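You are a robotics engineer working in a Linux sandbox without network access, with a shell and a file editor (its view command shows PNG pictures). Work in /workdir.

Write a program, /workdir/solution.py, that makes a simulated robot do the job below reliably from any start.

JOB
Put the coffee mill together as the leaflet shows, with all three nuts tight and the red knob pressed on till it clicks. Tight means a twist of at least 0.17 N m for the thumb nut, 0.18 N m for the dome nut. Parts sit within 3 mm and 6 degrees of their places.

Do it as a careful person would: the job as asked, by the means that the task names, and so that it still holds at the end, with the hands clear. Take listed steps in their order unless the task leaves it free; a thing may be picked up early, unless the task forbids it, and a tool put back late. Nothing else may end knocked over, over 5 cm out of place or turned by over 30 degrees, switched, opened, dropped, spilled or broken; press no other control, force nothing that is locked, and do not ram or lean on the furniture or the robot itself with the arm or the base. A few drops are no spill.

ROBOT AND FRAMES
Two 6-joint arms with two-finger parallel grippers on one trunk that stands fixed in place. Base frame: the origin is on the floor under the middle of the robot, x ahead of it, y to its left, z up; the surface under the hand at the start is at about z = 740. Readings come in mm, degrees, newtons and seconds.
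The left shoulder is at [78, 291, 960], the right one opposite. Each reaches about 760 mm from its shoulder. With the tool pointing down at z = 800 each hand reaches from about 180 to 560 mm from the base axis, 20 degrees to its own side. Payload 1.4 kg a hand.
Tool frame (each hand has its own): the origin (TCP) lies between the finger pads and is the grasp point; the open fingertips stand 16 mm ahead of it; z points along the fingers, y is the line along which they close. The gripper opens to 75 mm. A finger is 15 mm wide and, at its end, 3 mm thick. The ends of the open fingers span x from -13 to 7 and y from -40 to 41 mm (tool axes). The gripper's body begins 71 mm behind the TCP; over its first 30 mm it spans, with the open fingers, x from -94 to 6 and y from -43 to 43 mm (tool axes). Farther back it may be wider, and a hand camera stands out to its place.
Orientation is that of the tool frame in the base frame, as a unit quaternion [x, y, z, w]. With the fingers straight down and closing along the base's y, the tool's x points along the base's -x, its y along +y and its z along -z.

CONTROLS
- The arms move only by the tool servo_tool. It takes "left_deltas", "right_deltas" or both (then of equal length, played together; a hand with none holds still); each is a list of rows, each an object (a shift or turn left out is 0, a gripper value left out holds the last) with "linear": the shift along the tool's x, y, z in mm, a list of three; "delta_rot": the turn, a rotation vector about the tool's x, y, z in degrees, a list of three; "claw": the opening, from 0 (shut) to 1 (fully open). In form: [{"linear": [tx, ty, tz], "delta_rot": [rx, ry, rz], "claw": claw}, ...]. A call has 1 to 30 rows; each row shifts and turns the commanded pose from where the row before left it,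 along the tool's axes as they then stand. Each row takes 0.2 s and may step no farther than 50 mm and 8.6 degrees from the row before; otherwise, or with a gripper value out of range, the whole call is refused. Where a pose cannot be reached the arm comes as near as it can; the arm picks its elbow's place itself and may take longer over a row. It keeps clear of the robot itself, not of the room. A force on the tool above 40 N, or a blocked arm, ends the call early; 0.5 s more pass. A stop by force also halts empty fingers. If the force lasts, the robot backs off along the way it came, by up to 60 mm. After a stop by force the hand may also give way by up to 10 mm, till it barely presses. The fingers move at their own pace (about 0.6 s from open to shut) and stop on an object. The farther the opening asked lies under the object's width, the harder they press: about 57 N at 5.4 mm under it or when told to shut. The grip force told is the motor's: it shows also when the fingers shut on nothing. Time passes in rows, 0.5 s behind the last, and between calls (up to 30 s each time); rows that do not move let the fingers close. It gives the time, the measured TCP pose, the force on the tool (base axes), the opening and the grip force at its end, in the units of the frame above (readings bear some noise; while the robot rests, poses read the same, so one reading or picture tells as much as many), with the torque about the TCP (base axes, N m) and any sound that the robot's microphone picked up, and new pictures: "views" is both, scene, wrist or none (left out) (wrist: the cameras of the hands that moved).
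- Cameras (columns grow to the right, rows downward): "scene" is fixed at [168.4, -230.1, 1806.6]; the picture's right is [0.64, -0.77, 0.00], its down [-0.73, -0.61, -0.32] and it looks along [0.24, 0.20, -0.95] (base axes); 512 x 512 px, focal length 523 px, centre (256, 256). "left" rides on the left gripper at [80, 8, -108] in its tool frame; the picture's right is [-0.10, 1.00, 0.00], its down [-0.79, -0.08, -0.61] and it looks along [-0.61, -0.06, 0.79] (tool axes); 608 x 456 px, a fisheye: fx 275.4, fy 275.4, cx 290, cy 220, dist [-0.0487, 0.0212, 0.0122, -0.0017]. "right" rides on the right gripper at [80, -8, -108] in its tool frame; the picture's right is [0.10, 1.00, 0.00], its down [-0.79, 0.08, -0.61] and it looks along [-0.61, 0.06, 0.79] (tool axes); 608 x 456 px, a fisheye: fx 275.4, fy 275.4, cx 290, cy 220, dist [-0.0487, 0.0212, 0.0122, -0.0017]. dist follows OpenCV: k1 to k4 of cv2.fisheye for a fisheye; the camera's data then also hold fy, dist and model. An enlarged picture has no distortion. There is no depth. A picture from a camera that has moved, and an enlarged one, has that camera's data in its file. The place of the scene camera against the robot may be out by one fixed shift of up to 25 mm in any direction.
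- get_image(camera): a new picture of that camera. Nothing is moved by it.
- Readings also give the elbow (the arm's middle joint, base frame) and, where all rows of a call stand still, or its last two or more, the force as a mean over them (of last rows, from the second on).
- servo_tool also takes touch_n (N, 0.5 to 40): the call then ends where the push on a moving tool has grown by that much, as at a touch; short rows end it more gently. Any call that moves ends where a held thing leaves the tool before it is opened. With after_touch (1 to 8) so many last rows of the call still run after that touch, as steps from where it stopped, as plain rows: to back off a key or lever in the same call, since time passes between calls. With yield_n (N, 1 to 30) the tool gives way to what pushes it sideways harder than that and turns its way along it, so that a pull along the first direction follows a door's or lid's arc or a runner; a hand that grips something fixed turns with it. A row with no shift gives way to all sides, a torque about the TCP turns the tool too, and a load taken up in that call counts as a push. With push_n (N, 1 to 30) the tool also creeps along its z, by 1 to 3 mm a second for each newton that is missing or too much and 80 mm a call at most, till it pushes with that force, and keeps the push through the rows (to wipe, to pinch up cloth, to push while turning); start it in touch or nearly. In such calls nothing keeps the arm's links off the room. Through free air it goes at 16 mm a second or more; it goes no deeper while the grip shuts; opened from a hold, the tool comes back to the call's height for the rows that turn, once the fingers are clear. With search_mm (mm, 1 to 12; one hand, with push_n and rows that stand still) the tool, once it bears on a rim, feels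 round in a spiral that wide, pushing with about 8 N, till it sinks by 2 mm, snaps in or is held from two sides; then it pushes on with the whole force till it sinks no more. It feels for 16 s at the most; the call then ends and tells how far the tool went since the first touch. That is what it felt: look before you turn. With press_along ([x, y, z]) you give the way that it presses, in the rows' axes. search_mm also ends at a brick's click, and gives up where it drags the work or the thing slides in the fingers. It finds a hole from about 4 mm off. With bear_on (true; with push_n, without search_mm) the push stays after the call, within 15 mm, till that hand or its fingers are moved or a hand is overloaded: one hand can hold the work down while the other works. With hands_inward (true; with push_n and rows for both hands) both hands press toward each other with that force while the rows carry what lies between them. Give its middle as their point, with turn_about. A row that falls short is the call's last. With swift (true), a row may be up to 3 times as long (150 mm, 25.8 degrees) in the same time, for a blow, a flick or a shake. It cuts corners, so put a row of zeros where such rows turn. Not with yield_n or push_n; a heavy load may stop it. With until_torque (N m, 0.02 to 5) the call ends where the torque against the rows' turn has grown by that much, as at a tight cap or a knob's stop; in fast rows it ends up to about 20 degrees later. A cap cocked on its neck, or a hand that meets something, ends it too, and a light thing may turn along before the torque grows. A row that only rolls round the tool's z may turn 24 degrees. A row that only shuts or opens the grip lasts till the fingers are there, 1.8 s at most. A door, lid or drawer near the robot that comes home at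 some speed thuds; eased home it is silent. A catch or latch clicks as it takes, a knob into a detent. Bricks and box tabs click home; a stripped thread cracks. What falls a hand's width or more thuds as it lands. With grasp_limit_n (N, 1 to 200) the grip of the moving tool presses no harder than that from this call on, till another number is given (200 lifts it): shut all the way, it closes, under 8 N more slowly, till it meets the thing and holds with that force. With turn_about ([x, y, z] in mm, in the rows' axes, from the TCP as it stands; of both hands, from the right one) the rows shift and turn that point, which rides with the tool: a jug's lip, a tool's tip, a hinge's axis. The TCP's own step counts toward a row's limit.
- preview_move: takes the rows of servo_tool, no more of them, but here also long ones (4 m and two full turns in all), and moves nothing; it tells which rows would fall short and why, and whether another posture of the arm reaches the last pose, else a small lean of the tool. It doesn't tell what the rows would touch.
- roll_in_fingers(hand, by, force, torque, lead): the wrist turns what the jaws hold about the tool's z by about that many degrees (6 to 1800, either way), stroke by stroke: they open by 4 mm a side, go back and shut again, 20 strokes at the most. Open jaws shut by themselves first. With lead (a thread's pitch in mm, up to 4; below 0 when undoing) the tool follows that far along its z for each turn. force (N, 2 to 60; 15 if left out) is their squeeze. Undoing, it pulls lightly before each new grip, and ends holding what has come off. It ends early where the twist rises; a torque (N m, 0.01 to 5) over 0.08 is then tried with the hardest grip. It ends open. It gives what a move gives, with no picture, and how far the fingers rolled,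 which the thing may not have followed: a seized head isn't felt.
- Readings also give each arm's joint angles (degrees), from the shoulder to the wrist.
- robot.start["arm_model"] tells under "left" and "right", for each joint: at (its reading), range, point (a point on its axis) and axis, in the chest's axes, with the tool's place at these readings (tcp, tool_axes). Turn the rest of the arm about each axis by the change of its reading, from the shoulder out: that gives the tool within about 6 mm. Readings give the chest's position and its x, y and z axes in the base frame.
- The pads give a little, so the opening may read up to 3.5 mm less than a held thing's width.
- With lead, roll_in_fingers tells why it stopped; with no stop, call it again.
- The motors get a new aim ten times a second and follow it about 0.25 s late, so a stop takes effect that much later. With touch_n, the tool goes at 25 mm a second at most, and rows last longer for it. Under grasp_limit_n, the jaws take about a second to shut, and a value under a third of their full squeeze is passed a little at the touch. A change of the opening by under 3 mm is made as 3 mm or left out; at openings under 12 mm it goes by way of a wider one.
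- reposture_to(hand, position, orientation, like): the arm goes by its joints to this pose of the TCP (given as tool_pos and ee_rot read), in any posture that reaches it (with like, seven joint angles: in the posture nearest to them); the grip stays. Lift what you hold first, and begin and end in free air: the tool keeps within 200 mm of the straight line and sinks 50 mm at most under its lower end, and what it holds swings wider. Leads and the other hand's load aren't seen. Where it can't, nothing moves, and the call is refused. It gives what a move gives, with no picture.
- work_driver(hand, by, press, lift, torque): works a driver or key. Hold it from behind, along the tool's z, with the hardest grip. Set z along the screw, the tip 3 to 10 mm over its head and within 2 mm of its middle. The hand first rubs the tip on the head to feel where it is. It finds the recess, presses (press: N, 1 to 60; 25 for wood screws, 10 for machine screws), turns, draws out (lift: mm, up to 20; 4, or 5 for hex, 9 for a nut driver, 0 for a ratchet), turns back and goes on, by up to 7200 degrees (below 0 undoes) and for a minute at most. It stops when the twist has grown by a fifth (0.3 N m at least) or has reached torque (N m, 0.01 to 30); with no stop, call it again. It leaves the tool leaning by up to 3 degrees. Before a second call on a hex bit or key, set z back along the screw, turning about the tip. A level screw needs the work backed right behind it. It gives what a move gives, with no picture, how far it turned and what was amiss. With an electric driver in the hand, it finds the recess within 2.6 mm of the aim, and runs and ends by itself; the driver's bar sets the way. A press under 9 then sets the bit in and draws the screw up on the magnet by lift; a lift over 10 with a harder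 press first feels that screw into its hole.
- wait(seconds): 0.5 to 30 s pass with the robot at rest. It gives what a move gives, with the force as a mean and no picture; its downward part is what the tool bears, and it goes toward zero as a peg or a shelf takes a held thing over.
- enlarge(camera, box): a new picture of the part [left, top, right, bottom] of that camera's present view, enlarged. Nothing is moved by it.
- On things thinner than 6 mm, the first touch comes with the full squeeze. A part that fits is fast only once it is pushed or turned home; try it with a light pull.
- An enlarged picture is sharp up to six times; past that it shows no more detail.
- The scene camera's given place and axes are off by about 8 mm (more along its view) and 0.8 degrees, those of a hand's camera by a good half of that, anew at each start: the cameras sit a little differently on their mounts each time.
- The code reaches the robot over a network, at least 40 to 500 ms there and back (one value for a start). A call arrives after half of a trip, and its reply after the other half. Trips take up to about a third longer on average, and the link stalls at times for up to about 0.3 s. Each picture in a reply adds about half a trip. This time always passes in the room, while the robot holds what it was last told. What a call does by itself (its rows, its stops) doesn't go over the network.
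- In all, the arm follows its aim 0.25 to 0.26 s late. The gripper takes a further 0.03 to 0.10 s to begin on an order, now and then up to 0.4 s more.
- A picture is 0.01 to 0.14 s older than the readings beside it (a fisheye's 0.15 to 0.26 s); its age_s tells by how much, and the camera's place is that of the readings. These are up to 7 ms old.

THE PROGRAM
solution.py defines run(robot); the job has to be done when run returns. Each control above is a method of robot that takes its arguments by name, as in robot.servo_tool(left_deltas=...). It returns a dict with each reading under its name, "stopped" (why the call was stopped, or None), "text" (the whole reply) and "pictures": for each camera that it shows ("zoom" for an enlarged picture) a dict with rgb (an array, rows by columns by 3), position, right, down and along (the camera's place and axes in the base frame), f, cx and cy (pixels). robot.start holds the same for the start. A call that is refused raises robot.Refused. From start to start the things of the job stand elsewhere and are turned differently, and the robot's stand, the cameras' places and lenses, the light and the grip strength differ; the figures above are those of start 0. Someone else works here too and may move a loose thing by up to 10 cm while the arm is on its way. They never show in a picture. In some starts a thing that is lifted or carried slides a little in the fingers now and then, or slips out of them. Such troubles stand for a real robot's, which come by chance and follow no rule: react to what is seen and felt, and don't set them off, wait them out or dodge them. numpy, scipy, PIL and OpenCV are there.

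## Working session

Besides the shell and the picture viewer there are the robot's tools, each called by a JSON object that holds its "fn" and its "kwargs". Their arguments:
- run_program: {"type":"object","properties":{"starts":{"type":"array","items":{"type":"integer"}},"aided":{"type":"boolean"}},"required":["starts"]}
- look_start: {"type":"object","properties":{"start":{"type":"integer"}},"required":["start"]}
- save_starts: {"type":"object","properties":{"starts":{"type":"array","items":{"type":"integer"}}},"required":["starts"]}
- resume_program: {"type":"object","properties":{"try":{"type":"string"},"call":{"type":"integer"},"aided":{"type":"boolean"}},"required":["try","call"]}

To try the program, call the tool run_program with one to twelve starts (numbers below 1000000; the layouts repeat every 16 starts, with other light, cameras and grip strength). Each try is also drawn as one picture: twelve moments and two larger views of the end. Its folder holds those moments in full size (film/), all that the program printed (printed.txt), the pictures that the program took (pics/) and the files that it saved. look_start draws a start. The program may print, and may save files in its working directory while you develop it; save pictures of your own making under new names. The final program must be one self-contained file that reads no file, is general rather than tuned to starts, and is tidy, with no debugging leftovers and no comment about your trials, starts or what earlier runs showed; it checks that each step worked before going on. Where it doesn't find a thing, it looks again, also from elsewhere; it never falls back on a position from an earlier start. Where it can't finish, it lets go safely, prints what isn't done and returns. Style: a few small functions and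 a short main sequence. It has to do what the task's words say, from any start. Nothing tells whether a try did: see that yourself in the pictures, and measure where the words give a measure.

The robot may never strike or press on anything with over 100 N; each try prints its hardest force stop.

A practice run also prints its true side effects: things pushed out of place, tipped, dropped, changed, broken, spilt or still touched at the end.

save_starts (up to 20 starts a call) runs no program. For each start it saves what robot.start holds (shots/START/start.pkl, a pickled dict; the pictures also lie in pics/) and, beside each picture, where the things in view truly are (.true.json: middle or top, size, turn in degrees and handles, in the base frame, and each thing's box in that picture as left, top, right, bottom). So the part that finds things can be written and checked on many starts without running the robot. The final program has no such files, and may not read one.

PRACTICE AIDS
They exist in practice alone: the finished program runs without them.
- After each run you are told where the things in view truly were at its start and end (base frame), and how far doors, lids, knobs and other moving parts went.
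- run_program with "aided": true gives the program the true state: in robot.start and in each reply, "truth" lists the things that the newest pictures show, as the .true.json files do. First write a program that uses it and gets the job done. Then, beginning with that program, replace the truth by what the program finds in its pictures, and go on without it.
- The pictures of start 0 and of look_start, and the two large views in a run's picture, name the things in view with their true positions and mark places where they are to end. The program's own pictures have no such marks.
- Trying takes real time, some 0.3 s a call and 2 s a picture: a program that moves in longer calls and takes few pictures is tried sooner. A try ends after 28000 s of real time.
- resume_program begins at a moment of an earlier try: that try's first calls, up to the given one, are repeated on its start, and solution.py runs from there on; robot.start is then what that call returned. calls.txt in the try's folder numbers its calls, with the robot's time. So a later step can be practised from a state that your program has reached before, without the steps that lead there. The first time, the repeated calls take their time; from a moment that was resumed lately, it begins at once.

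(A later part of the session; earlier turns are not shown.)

```bash
cd /workdir; cat src/f_survey.py src/g_bench.py; cat dev/dev.py dev/build.py dev/m.py dev/lay.py; cat solution.py
```

```text
# ---------------------------------------------------------------- surveying the bench

POSTS = ((0, 330), (35, 330), (70, 330), (40, 200))


def lookout(arm, inward, distance):
    """A high pose over the bench, turned toward the middle by so many degrees."""
    yaw = -SIDES[arm.side] * inward
    place = apply(frame(shoulder(arm.side), (0, 0, yaw)), (distance, 0, 80))
    return inverse(arm.side, pointing(place, yaw, 10))


def bearing(arm, place):
    return heading(place[:2] - shoulder(arm.side)[:2])


def park(arm):
    arm.follow(swing(arm.joints, lookout(arm, -20, 240)))


def look_out(arm, post):
    arm.follow(swing(arm.joints, lookout(arm, *post)))
    arm.rest()


def overview(arm, posts):
    views = []
    for post in posts:
        look_out(arm, post)
        views.append(arm.look())
    return views


def spot_case(views):
    """Searches wide pictures for the case; a quarter turn is left open."""
    guesses = [on_mat(x, y, yaw) for x in (300, 430, 560) for y in (-170, 0, 170) for yaw in range(0, 90, 10)]
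    return max((seek(view, CASE, guesses, 85, within(15, 3), tries=6, scale=2) for view in views),
               key=lambda result: result[1])[0]


def see_case(view, guess, others=()):
    """Fits the case near a rough guess."""
    middle = frame(apply(guess, CASE.middle()))
    sight = unit(middle[:3, 3] - view.camera[:3, 3])
    guesses = [middle @ frame(sight * depth, sight * roll) @ inv(middle) @ guess
               for roll in (-5, -2.5, 0, 2.5, 5) for depth in (-14, 0, 14)]
    pose = seek(view, CASE, guesses, 45, FREE, others, tries=4, scale=4)[0]
    return fit([view], CASE, pose, FREE, (6, 4, 3, 2, 1.5, 1.5), others)


def facing(sightings):
    """By how many quarter turns the case was taken wrongly, judged by its studs, slots and front."""
    def score(view, case):
        _, pixels, normals = view.edges(FRONT, case, CASE.placed(case))
        miss, clear = view.match(pixels, normals, 2) if len(pixels) else np.zeros((2, 0))
        return fit([view], CASE, case, FREE, (2, 1.5))[1] + (clear * (abs(miss) < 2) - 0.45).sum() / len(FRONT.points)

    return max((0, 90, 180, 270), key=lambda yaw: sum(score(view, case @ turn(z=yaw)) for view, case in sightings))


def case_views(arm, calibration):
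    """Looks at the case from all round, as far as the arm reaches."""
    sightings = []
    for aside, tilt in ((0, 35), (0, 52), (-40, 40), (-45, 22), (-85, 22), (0, 15), (45, 22), (85, 22), (40, 40)):
        middle = apply(calibration.case, (0, 0, 65))
        pose = pointing(middle, bearing(arm, middle) + aside, tilt) @ shift(z=-190)
        if leeway(arm.solve(pose)) > 4:
            arm.follow(swing(arm.joints, arm.solve(pose)))
            arm.rest()
            view = arm.look(middle, 135)
            case, found, information = see_case(view, calibration.case)
            if found > 0.5:
                sightings.append((view, calibration.learn(view, case, information)))
    return sightings


def calibrate(arms):
    """Finds the case, the way it faces and the arms' errors."""
    views, sightings = [], []
    for arm in arms:
        views += overview(arm, POSTS[1:2])
        park(arm)
    calibration = Calibration(arms, spot_case(views))
    for arm in arms:
        sightings += case_views(arm, calibration)
        park(arm)
    if len(sightings) < 4:
        raise Failed("the case was not found")
    right_way = turn(z=facing(sightings))
    fits = [(view, *see_case(view, case @ right_way)) for view, case in sightings]
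    calibration = Calibration(arms, calibration.case @ right_way)
    for view, case, found, information in fits:
        if found > 0.88 * np.median([found for _, _, found, _ in fits]):
            calibration.learn(view, case, information)
    return calibration
# ---------------------------------------------------------------- what lies where

CELL = 2.5
GRID = np.dstack(np.meshgrid(np.arange(120, 820, CELL), np.arange(-600, 600, CELL), [MAT + 3], indexing="ij"))
LYING = frame((0, 0, 13.2), (0, 79, 0)) @ shift(z=-20)
# kind: half the width of its footprint, its poses on the mat about the footprint's widest place
LOOKS = {
    "drawer": (46, [turn(z=yaw) @ shift(y=-48) for yaw in range(0, 360, 10)]),
    "hopper": (29, [turn(z=yaw) for yaw in range(0, 180, 9)]),
    "crank": (10, [turn(z=yaw) @ shift(x) for yaw in range(0, 360, 9) for x in (0, -82)]),
    "lid": (33, [np.eye(4)]), "ring burr": (20, [turn(z=yaw) for yaw in range(0, 180, 15)]),
    "spindle": (14, [turn(z=yaw) for yaw in (0, 30, 60)]),
    "knob": (13, [turn(z=yaw) @ LYING for yaw in range(0, 360, 15)]),
    "collar": (16, [np.eye(4)]), "thumb nut": (12, [np.eye(4)]), "dome nut": (12, [np.eye(4)]), "bush": (9, [np.eye(4)]),
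}


def disc(diameter):
    return cv2.getStructuringElement(cv2.MORPH_ELLIPSE, (int(diameter) | 1,) * 2)


def depth_of(mask):
    """How far each cell lies inside a mask, in mm."""
    return CELL * cv2.distanceTransform(mask.astype(np.uint8), cv2.DIST_L2, 5)


def cells(points):
    index = np.round((points[..., :2] - GRID[0, 0, :2]) / CELL).astype(int).clip(0, np.array(GRID.shape[:2]) - 1)
    return index[..., 0], index[..., 1]


def tint(colours):
    return colours[..., 1:2] - colours[..., ::2]


def commonest(tints):
    some = tints[::len(tints) // 200 + 1]
    return some[(norm(some[:, None] - some, axis=2) < 0.04).sum(0).argmax()]


def ground_tint(views, zone):
    return commonest(np.vstack([tint(view.colours(GRID[zone][::7])) for view in views]))


def looks_bare(view, ground):
    """The cells where a picture shows nothing but smooth ground of this tint."""
    slope = np.sqrt(sum((cv2.Sobel(view.image, -1, *way) ** 2).mean(2) for way in ((1, 0), (0, 1)))) / 8
    bare = ((norm(tint(view.image) - ground, axis=2) < 0.075) & (slope < 0.03)).astype(np.uint8)
    bare = cv2.morphologyEx(bare, cv2.MORPH_OPEN, disc(11 if view.dist is None else 5))
    return cv2.remap(bare, view.project(GRID).astype(np.float32), None, cv2.INTER_NEAREST) > 0


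def bare_ground(views, case):
    """The cells of the mat that are free, and those of the bench beside it."""
    around = abs(norm(GRID - case[:3, 3], axis=2) - 150) < 40
    groups = [[view for view in views if view.arm.side == side] for side in SIDES]
    mat = np.any([looks_bare(view, ground_tint(group, around)) for group in groups for view in group], 0)
    rows, columns = (np.flatnonzero(mat.sum(axis) > 25)[[0, -1]] for axis in (1, 0))
    bare = mat.copy()
    for group, strip in zip(groups, (np.s_[columns[1]:], np.s_[:columns[0]])):
        zone = np.zeros_like(mat)
        zone[rows[0]:rows[1], strip] = True
        ground = ground_tint(group, zone & (depth_of(zone) < 100))
        bare |= zone & np.any([looks_bare(view, ground) for view in group], 0)
    return mat, bare, rows, columns


def on_the_mat(pose):
    """What is known of a thing that lies on the mat: its height and its lean."""
    return within((15, 15, 1.5), (0.6, 0.6, 20), inv(pose))


def footprint(shape, pose, margin):
    mask = np.zeros(GRID.shape[:2], bool)
    mask[cells(apply(pose, shape.skin))] = True
    return depth_of(~mask) <= margin


def spots(taken, zone):
    """The widest places of the footprints, with their half widths."""
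    depth = cv2.GaussianBlur(depth_of(cv2.morphologyEx(taken.astype(np.uint8), cv2.MORPH_CLOSE, disc(3))), (0, 0), 1)
    peaks = zone & (depth >= cv2.dilate(depth, disc(9))) & (depth > 6) & (depth < 65)
    found = []
    for half, x, y in sorted(zip(depth[peaks], *GRID[peaks].T[:2]), reverse=True):
        if all(np.hypot(x - place[0], y - place[1]) > max(size, 15) for place, size in found):
            found.append((np.array([x, y, MAT]), half))
    return found


def sightline(view, place, solids):
    """How well a wide picture shows a place: nearer and unhidden is better."""
    points = place + np.array([(0, 0, 25), (25, 0, 5), (-25, 0, 5), (0, 25, 5), (0, -25, 5), (0, 0, 60)])
    eye, pixels = view.camera[:3, 3], view.project(points)
    seen = view.inside(pixels, 25) & (norm(pixels - view.centre, axis=1) < 260) & ~hidden(points, eye, solids + view.screens)
    return seen.mean() - norm(place - eye) / 1000


def recognise(view, place, half, solids):
    """Fits each kind of part that suits the footprint; gives its score, kind and pose."""
    results = []
    for kind, (size, stances) in LOOKS.items():
        if half - 20 < size < half + 8:
            swept = sorted((view.sweep(SHAPES[kind], frame(place) @ stance, 8 + half / 2, 2, solids) for stance in stances),
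                           key=lambda result: -result[0])
            for _, pose in swept[:3]:
                pose = dropped(pose, view, kind)
                pose, found, _ = fit([view], SHAPES[kind], pose, on_the_mat(pose), (6, 4, 3, 2, 1.5), solids)
                results.append((found, kind, pose))
    return results


def dropped(pose, view, kind):
    """Slides a pose along the line of sight till the part lies on the mat."""
    sight = apply(pose, SHAPES[kind].middle()) - view.camera[:3, 3]
    return frame(sight / sight[2] * (MAT + LOOKS[kind][1][0][2, 3] - pose[2, 3])) @ pose
"""development harness: counts calls, logs views, saves states"""
import sys,os,pickle,time,subprocess
sys.path.insert(0,'/workdir/dev')
subprocess.run([sys.executable,'/workdir/dev/build.py'])
import mill
from mill import *
np.set_printoptions(precision=2,suppress=True,linewidth=220)
class Proxy:
    def __init__(s,robot): s.robot=robot; s.start=robot.start; s.n=0; s.Refused=robot.Refused; s.truth={}; s.see(robot.start)
    def see(s,r):
        for t in r.get('truth') or []: s.truth.setdefault(t['name'],{})[0 if t['name']!='thumb nut' else tuple(t['centre'])]=t
    def __getattr__(s,k):
        if k.startswith('__') or k=='robot': raise AttributeError(k)
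        def f(**kw):
            r=getattr(s.robot,k)(**kw); s.n+=1; s.see(r); s.last=r; return r
        return f
    def __getstate__(s): return dict(n=s.n,truth=s.truth,start=None)
    def __setstate__(s,d): s.__dict__.update(d)
def _vstate(s):
    d=dict(s.__dict__); d['rgb']=cv2.imencode('.png',d['rgb'])[1]; d.pop('image'); d['grains']={}; return d
def _vset(s,d):
    s.__dict__.update(d); s.rgb=cv2.imdecode(d['rgb'],1); s.image=cv2.GaussianBlur(np.log(s.rgb.astype(np.float32)+20),(0,0),1.0)
View.__getstate__=_vstate; View.__setstate__=_vset
def save(name,obj): pickle.dump(obj,open(name+'.pkl','wb'))
def load(path): return pickle.load(open(path,'rb'))
def draw(v,shape,T,others=(),im=None):
    if im is None: im=(255*(v.rgb[:,:,::-1]/255.)**.7).astype(np.uint8).copy()
    P,u,n=v.edges(shape,T,others)
    if len(u):
        e,w=v.match(u,n,2)
        for p,ee,ww in zip(u,e,w): cv2.circle(im,tuple((p*16).astype(int)),12,(0,255,0) if abs(ee)<1.5 and ww>.3 else(255,0,255),-1,cv2.LINE_AA,4)
    return im
def plain(v): return (255*(v.rgb[::-1,::-1,::-1]/255.)**.7).astype(np.uint8).copy()
NAMES={'case':'mill case','drawer':'grounds drawer','spindle':'burr spindle','ring burr':'ring burr','hopper':'copper hopper','bush':'bearing bush','lid':'hopper lid','collar':'notched collar','crank':'mill crank','thumb nut':'thumb nut','dome nut':'dome nut','knob':'crank knob'}
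def true_pose(name,t): return on_mat(*t['centre'][:2],t['yaw'])@shift(*{'drawer':(0,-39),'crank':(-41,0)}.get(name,(0,0)))
import glob,sys
src='\n\n'.join(open(f).read().rstrip('\n')+'\n' for f in sorted(glob.glob('/workdir/src/*.py')))
open('/workdir/dev/mill.py','w').write(src)
if len(sys.argv)>1: open('/workdir/solution.py','w').write(src)
import sys, cv2, numpy as np
def montage(files,out,cols=3,scale=1.0):
    ims=[cv2.imread(f) if isinstance(f,str) else f for f in files]
    h=max(i.shape[0] for i in ims); w=max(i.shape[1] for i in ims)
    rows=(len(ims)+cols-1)//cols
    can=np.zeros((rows*h,cols*w,3),np.uint8)
    for k,i in enumerate(ims):
        i=i.copy()
        if isinstance(files[k],str): cv2.putText(i,files[k].split('/')[-1][:-4],(5,20),0,0.7,(0,255,255),2)
        can[(k//cols)*h:(k//cols)*h+i.shape[0],(k%cols)*w:(k%cols)*w+i.shape[1]]=i
    if scale!=1: can=cv2.resize(can,None,fx=scale,fy=scale,interpolation=cv2.INTER_AREA)
    cv2.imwrite(out,can)
if __name__=='__main__':
    montage(sys.argv[3:],'/workdir/dev/m.png',int(sys.argv[1]),float(sys.argv[2]))
import json,glob,cv2,numpy as np
from m import montage
def things(s):
    d={}
    for f in glob.glob(f'/workdir/shots/{s}/pics/*.true.json'):
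        for t in json.load(open(f))['things']: d[(t['name'],tuple(t['centre']))]=t
    return list(d.values())
if __name__=='__main__':
  ims=[]
  for s in range(16):
    k=.5; im=np.full((330,480,3),255,np.uint8)
    P=lambda x,y:(int(240-y*k),int(390-x*k))
    for y in(300,-300):
        for r in(410,465,600): cv2.circle(im,P(60,y),int(r*k),(225,225,225),1)
    names=set()
    for t in things(s):
        c=np.array(t['centre'][:2]); a=np.radians(t['yaw']); R=np.array([[np.cos(a),-np.sin(a)],[np.sin(a),np.cos(a)]]); w,h=np.array(t['size'][:2])/2
        q=np.array([P(*(c+R@[i*w,j*h])) for i,j in((1,1),(1,-1),(-1,-1),(-1,1))])
        cv2.polylines(im,[q],True,(0,0,0),1)
        if t['name'] in('mill case','grounds drawer'): cv2.arrowedLine(im,P(*c),P(*(c+R@[0,-h-(130 if 'case' in t['name'] else 0)])),(0,0,255),1,tipLength=.1)
        cv2.putText(im,t['name'].split()[-1][:4] if 'nut' not in t['name'] and t['name']!='ring burr' else t['name'][:4],P(*c),0,.35,(200,0,0),1); names.add(t['name'])
    cv2.putText(im,str(s),(5,20),0,.7,(0,0,255),2); cv2.rectangle(im,(0,0),(479,329),(0,0,0)); ims.append(im)
    print(s,len(names),[n for n in names if n not in('mill case','grounds drawer','burr spindle','ring burr','copper hopper','bearing bush','hopper lid','notched collar','mill crank','thumb nut','dome nut','crank knob')])
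  montage(ims,'m.png',4,1)
import sys; sys.path.insert(0,'/workdir/dev')
from dev import *
def run(robot):
    robot=Proxy(robot); arms=[Arm(robot,s) for s in SIDES]
    for a in arms: park(a)
    c=calibrate(arms); views=[]
    for a in arms: views+=overview(a,POSTS); park(a)
    mat,bare,rows,cols=bare_ground(views,c.case)
    zone=np.zeros_like(mat); zone[rows[0]:rows[1],max(0,cols[0]-25):cols[1]+25]=True
    sp=spots(~bare,zone&~footprint(CASE,c.case,5)); solids=CASE.placed(c.case)
    best=[int(np.argmax([sightline(v,p,solids) for v in views])) for p,h in sp]; zooms={}
    for k in sorted(set(best)):
        a=views[k].arm; look_out(a,POSTS[k%4])
        for i,(p,h) in enumerate(sp):
            if best[i]==k: zooms[i]=a.look(p+[0,0,25],105)
        if k==max(b for b in best if b//4==k//4): park(a)
    save('cal',(c,views,sp,zooms,mat,bare)); print(c.state[60:],len(sp))
```

```bash
cd /workdir; ls start0/pics runs runs/014* runs/014_start7 | head -100; ls dev; cat shots/0/pics/000_scene.true.json | head -c 3500
```

```text
runs:
001_start0
003_start0
004_start0
005_start12
005_start2
005_start9
006_start0
006_start1
006_start8
007_start2
008_start0
009_start0
010_start0
011_start0
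012_start0
013_start0
013_start12
013_start14
014_start12
014_start15
014_start5
014_start7

runs/014_start12:
cal.pkl
calls.txt
film
film.png
pics
printed.txt
solution.py

runs/014_start15:
cal.pkl
calls.txt
film
film.png
pics
printed.txt
solution.py

runs/014_start5:
cal.pkl
calls.txt
film
film.png
pics
printed.txt
solution.py

runs/014_start7:
cal.pkl
calls.txt
film
film.png
pics
printed.txt
solution.py

runs/014_start7:
cal.pkl
calls.txt
film
film.png
pics
printed.txt
solution.py

start0/pics:
000_left.json
000_left.png
000_right.json
000_right.png
000_scene.json
000_scene.png
__pycache__
armerr.py
build.py
cal.pkl
cal0.pkl
cal12.pkl
cal14.pkl
calfit.py
casefit.py
casefits.pkl
casefits2.pkl
dev.py
dimfit.py
kin.py
lay.py
leaf.png
leaf.py
lib0.py
m.png
m.py
mill.py
mosaic.png
parts.png
parts0.py
r.sh
rect.py
sh.py
sheet.py
sheet0.png
sheet1.png
side.py
t.py
t2.py
vis0.py
{"time_s": 0.0, "things": [{"name": "mill case", "centre": [481.0, 15.0, 796.0], "size": [140.0, 140.0, 112.0], "yaw": -86.0, "tilt": 0, "foot_top_z": [740.0, 852.0], "box": [212, 179, 306, 282]}, {"name": "grounds drawer", "centre": [298.0, 193.0, 763.0], "size": [96.0, 132.0, 46.0], "yaw": -95.0, "tilt": 0, "foot_top_z": [740.0, 786.0], "box": [104, 211, 176, 280]}, {"name": "burr spindle", "centre": [571.0, -260.0, 797.0], "size": [31.0, 31.0, 113.0], "yaw": 163.0, "tilt": 0, "foot_top_z": [740.0, 853.0], "box": [382, 271, 404, 294]}, {"name": "ring burr", "centre": [537.0, 178.0, 751.0], "size": [52.0, 41.0, 22.0], "yaw": 45.0, "tilt": 0, "foot_top_z": [740.0, 762.0], "box": [210, 164, 229, 188]}, {"name": "copper hopper", "centre": [438.0, 191.0, 763.0], "size": [158.0, 64.0, 46.0], "yaw": -91.0, "tilt": 0, "foot_top_z": [740.0, 786.0], "box": [162, 182, 214, 229]}, {"name": "bearing bush", "centre":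 [335.0, 89.0, 754.0], "size": [20.0, 20.0, 27.0], "yaw": 27.0, "tilt": 0, "foot_top_z": [740.0, 767.0], "box": [182, 259, 193, 271]}, {"name": "hopper lid", "centre": [579.0, 283.0, 747.0], "size": [66.0, 66.0, 14.0], "yaw": -160.0, "tilt": 0, "foot_top_z": [740.0, 754.0], "box": [184, 125, 213, 152]}, {"name": "notched collar", "centre": [433.0, -254.0, 744.0], "size": [33.0, 33.0, 9.0], "yaw": 5.0, "tilt": 0, "foot_top_z": [740.0, 749.0], "box": [337, 328, 354, 345]}, {"name": "mill crank", "centre": [297.0, -73.0, 753.0], "size": [103.0, 21.0, 26.0], "yaw": -125.0, "tilt": 0, "foot_top_z": [740.0, 766.0], "box": [223, 305, 244, 355]}, {"name": "thumb nut", "centre": [298.0, -164.0, 747.0], "size": [24.0, 24.0, 14.0], "yaw": -45.0, "tilt": 0, "foot_top_z": [740.0, 754.0], "box": [262, 352, 275, 365]}, {"name": "thumb nut", "centre": [371.0, -33.0, 747.0], "size": [24.0, 24.0, 14.0], "yaw": 15.0, "tilt": 0, "foot_top_z": [740.0, 754.0], "box": [236, 284, 248, 296]}, {"name": "dome nut", "centre": [448.0, -181.0, 749.0], "size": [25.0, 25.0, 18.0], "yaw": -124.0, "tilt": 0, "foot_top_z": [740.0, 757.0], "box": [315, 301, 328, 315]}, {"name": "crank knob", "centre": [369.0, -235.0, 753.0], "size": [28.0, 28.0, 36.0], "yaw": 91.0, "tilt": 78, "foot_top_z": [735.0, 770.0], "box": [309, 345, 329, 364]}, {"name": "seal stand", "centre": [379.0, -760.0, 749.0], "size": [56.0, 56.0, 18.0], "yaw": 90.0, "tilt": 0, "foot_top_z": [740.0, 758.0]}, {"name": "dark bar", "centre": [302.0, 485.0, 748.0], "size": [244.0, 16.0, 16.0], "yaw": -90.0, "tilt": 0, "foot_top_z": [740.0, 756.0], "box": [25, 152, 89, 204]}, {"name": "dark bar", "centre": [252.0, 485.0, 748.0], "size": [244.0, 16.0, 16.0], "yaw": -90.0, "tilt": 0, "foot_top_z": [740.0, 756.0], "box": [0, 157, 72, 220]}]}
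```

View /workdir/start0/pics/000_scene.png

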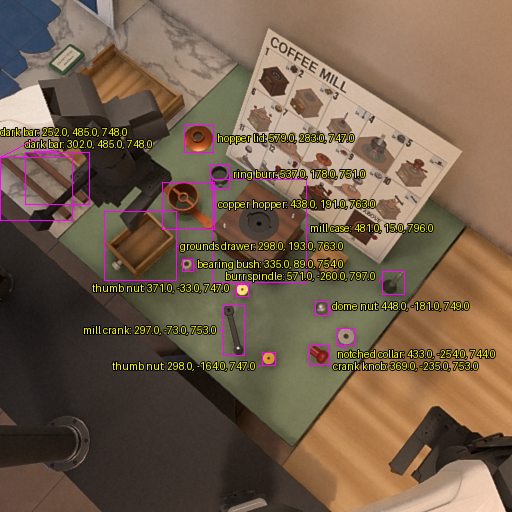

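View /workdir/dev/leaf.png

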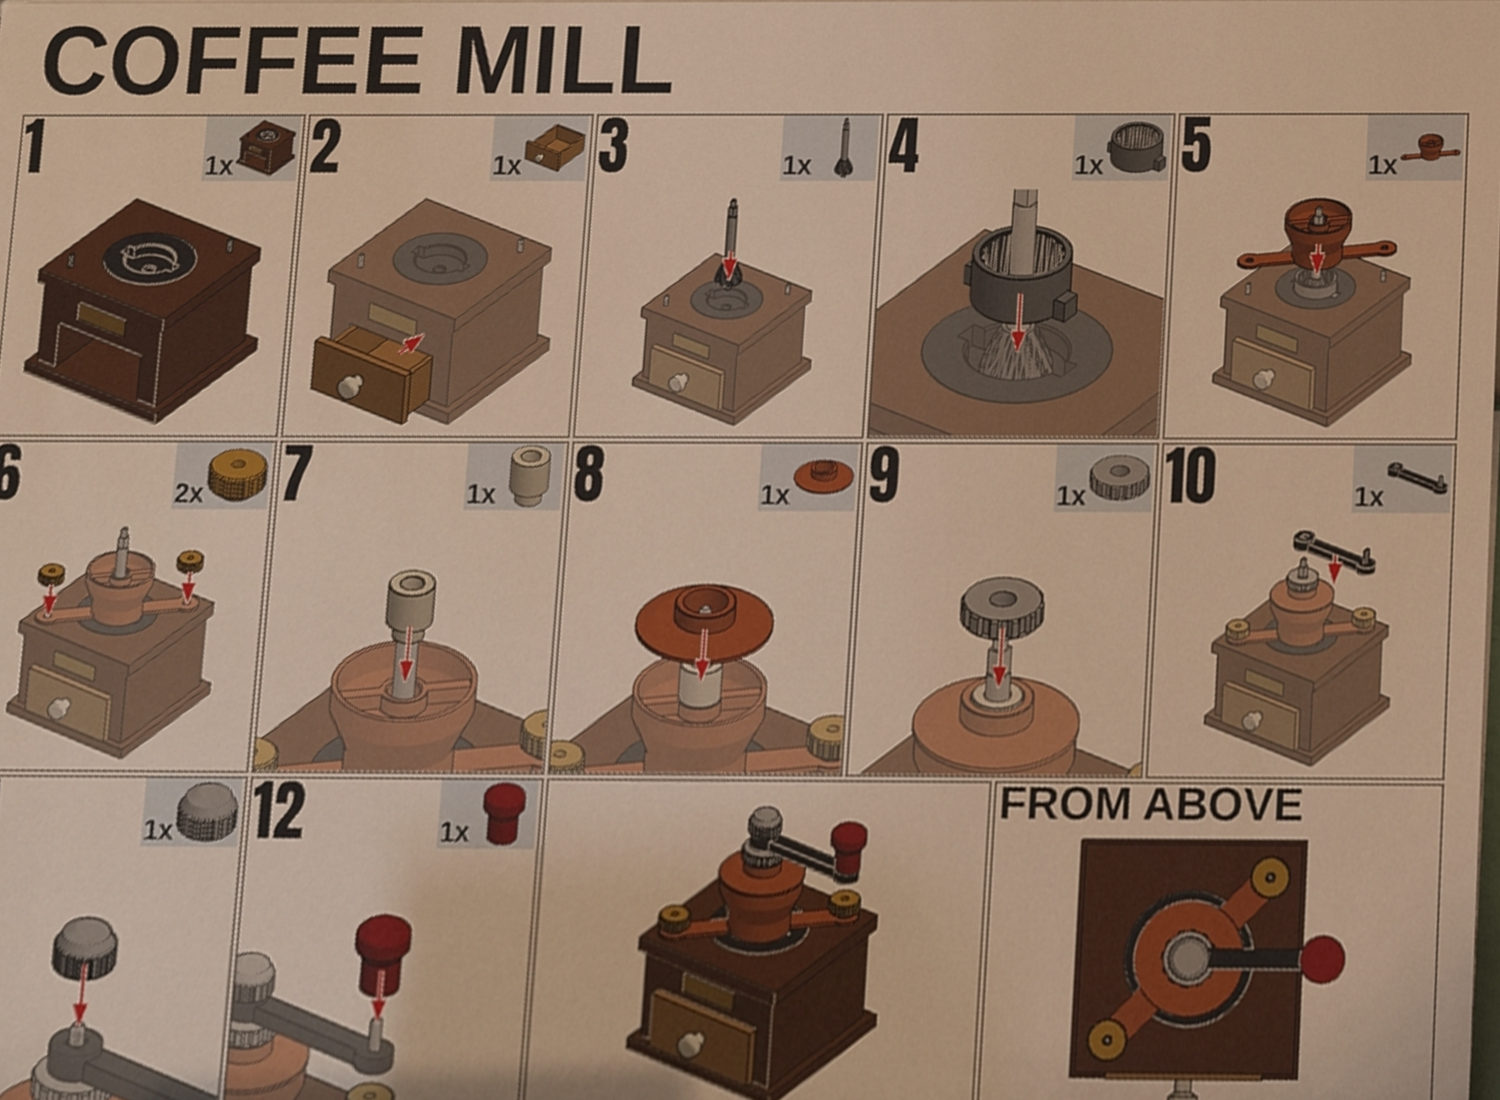

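View /workdir/dev/parts.png

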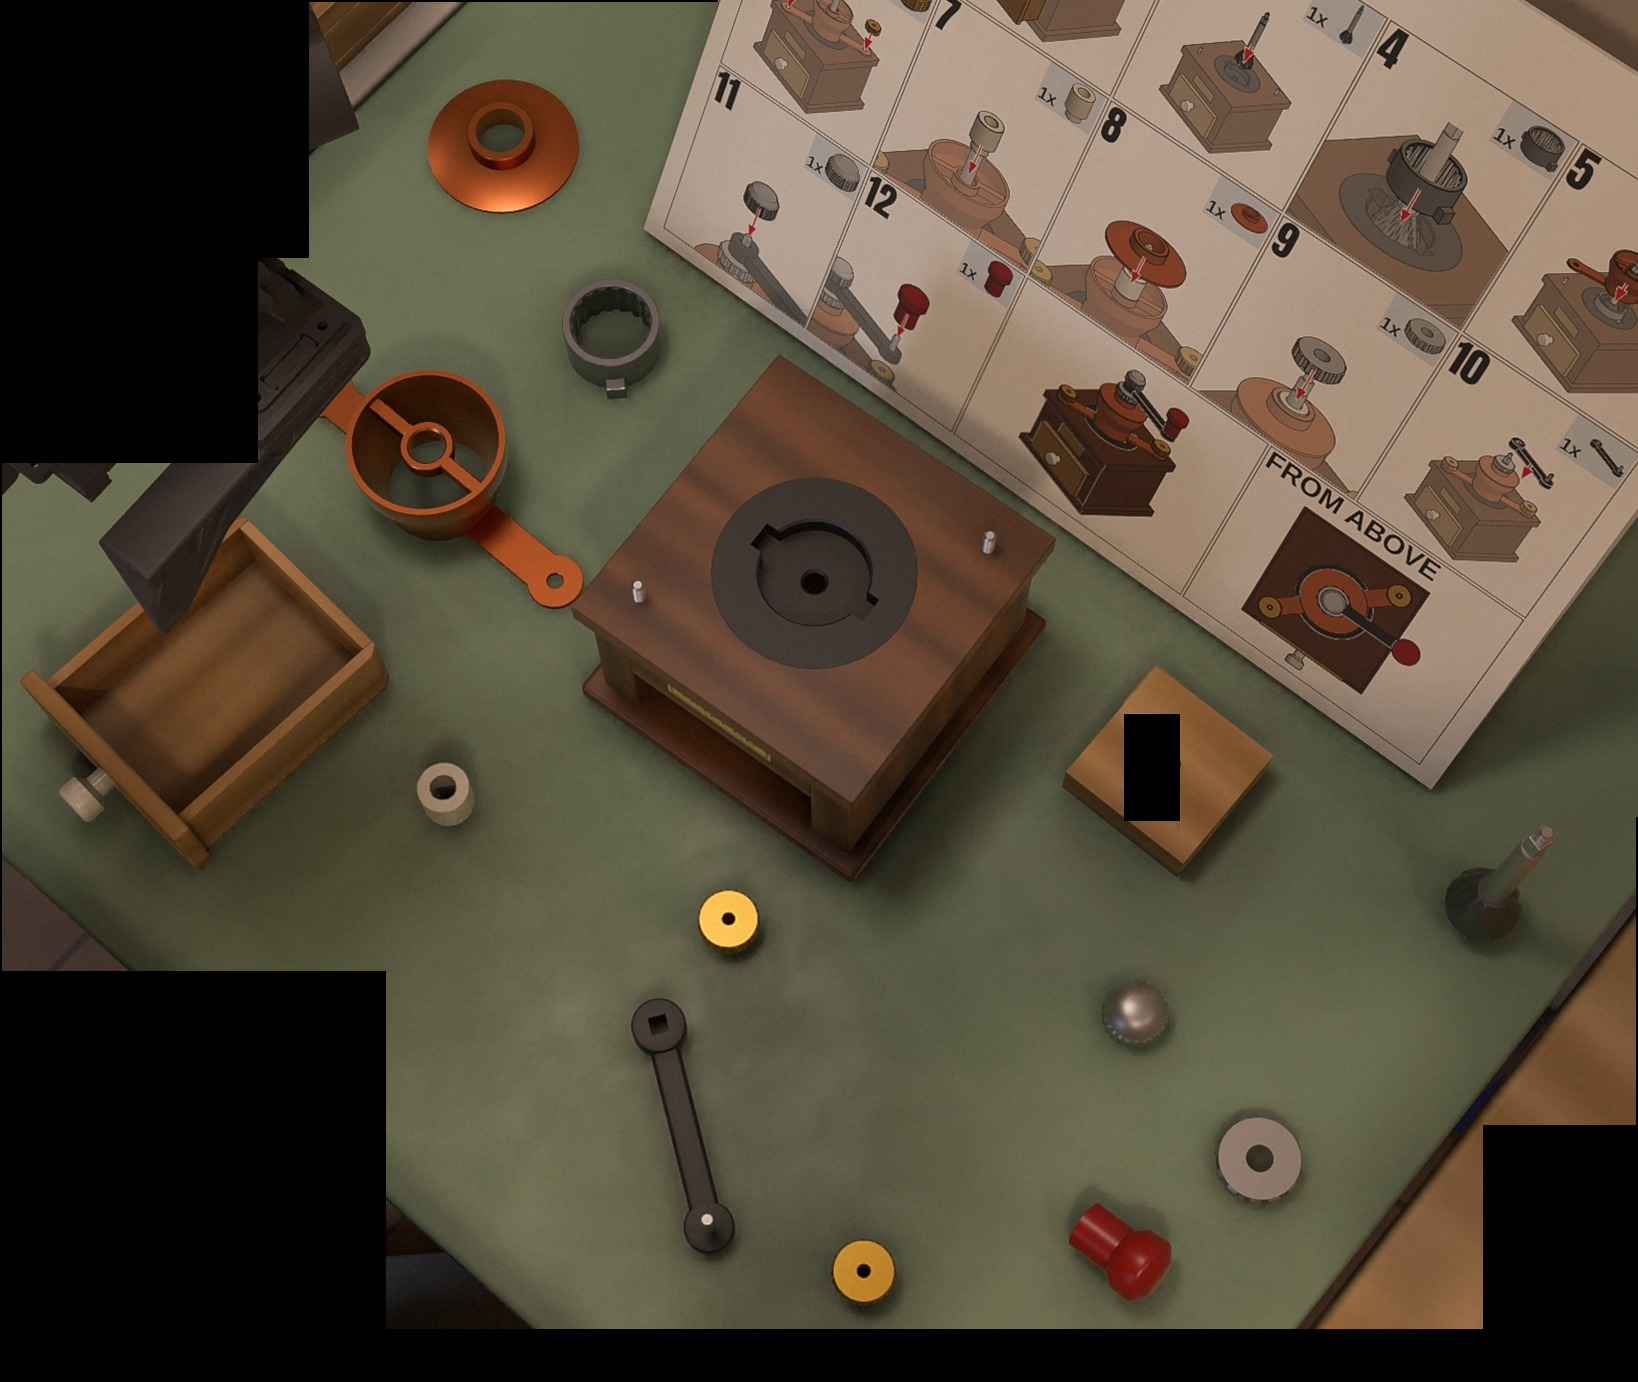

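```bash
cd /workdir/dev; python lay.py | head -3; cat dimfit.py; cat r.sh
```

```text
0 14 ['seal stand', 'dark bar']
1 14 ['spindle rest', 'dark bar']
2 15 ['spindle rest', 'dark bar', 'coffee mill leaflet']
from vis0 import *
def dimfit(build,p,fixed,items,sigma=(20,20,20,5,5,5),widths=(3,2,1.5,1.2,1.2),psig=1.0):
    """items: list of [view,T] (or [view,T,sigma]); refines p and every T"""
    p=dict(p); p0=dict(p); keys=[k for k in p if k not in fixed]
    for width in widths:
        S=build(p); Sd=[build({**p,k:p[k]+.002}) for k in keys]
        Hp=np.eye(len(keys))/psig**2; gp=np.array([p0[k]-p[k] for k in keys])/psig**2; keep=[]; res=[]
        for it in items:
            v,T=it[:2]; sg=np.array(it[2] if len(it)>2 else sigma,float)
            P,u,n,idx=v.edges(S,T,index=True)
            if len(P)<10: keep.append(None); continue
            e,w=v.match(u,n,width); eye=app(inv(T),v.C[:3,3])
            J=np.stack([((v.project(app(T@twist(d*.01),P))-u)*n).sum(1)/.01 for d in np.eye(6)],1)
            Jp=np.stack([((v.project(app(T,s.outline(eye)[0][idx]))-u)*n).sum(1)/.002 for s in Sd],1)
            k=w/(1+(e/(.7*width))**2)**2/4
            A=J.T@(J*k[:,None])+np.diag(1/sg**2); B=J.T@(Jp*k[:,None]); a=J.T@(k*e)
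            Hp+=Jp.T@(Jp*k[:,None])-B.T@np.linalg.solve(A,B); gp+=Jp.T@(k*e)-B.T@np.linalg.solve(A,a); keep.append((A,B,a)); res.append(np.median(abs(e[w>.3])))
        dp=np.linalg.solve(Hp,gp)
        for k,d in zip(keys,dp): p[k]+=d
        for it,kk in zip(items,keep):
            if kk: it[1]=it[1]@twist(np.linalg.solve(kk[0],kk[2]-kk[1]@dp))
    print(' '.join(f'{k}={p[k]:.2f}±{s:.2f}' for k,s in zip(keys,np.sqrt(np.diag(inv(Hp))))),'| res %.2f'%np.mean(res))
    return p
#!/bin/bash
# cd to the newest run
ls -d /workdir/runs/* | tail -${1:-1}
```

```bash
cd /workdir/dev; python lay.py >/dev/null; echo ok
```

```text
ok
```

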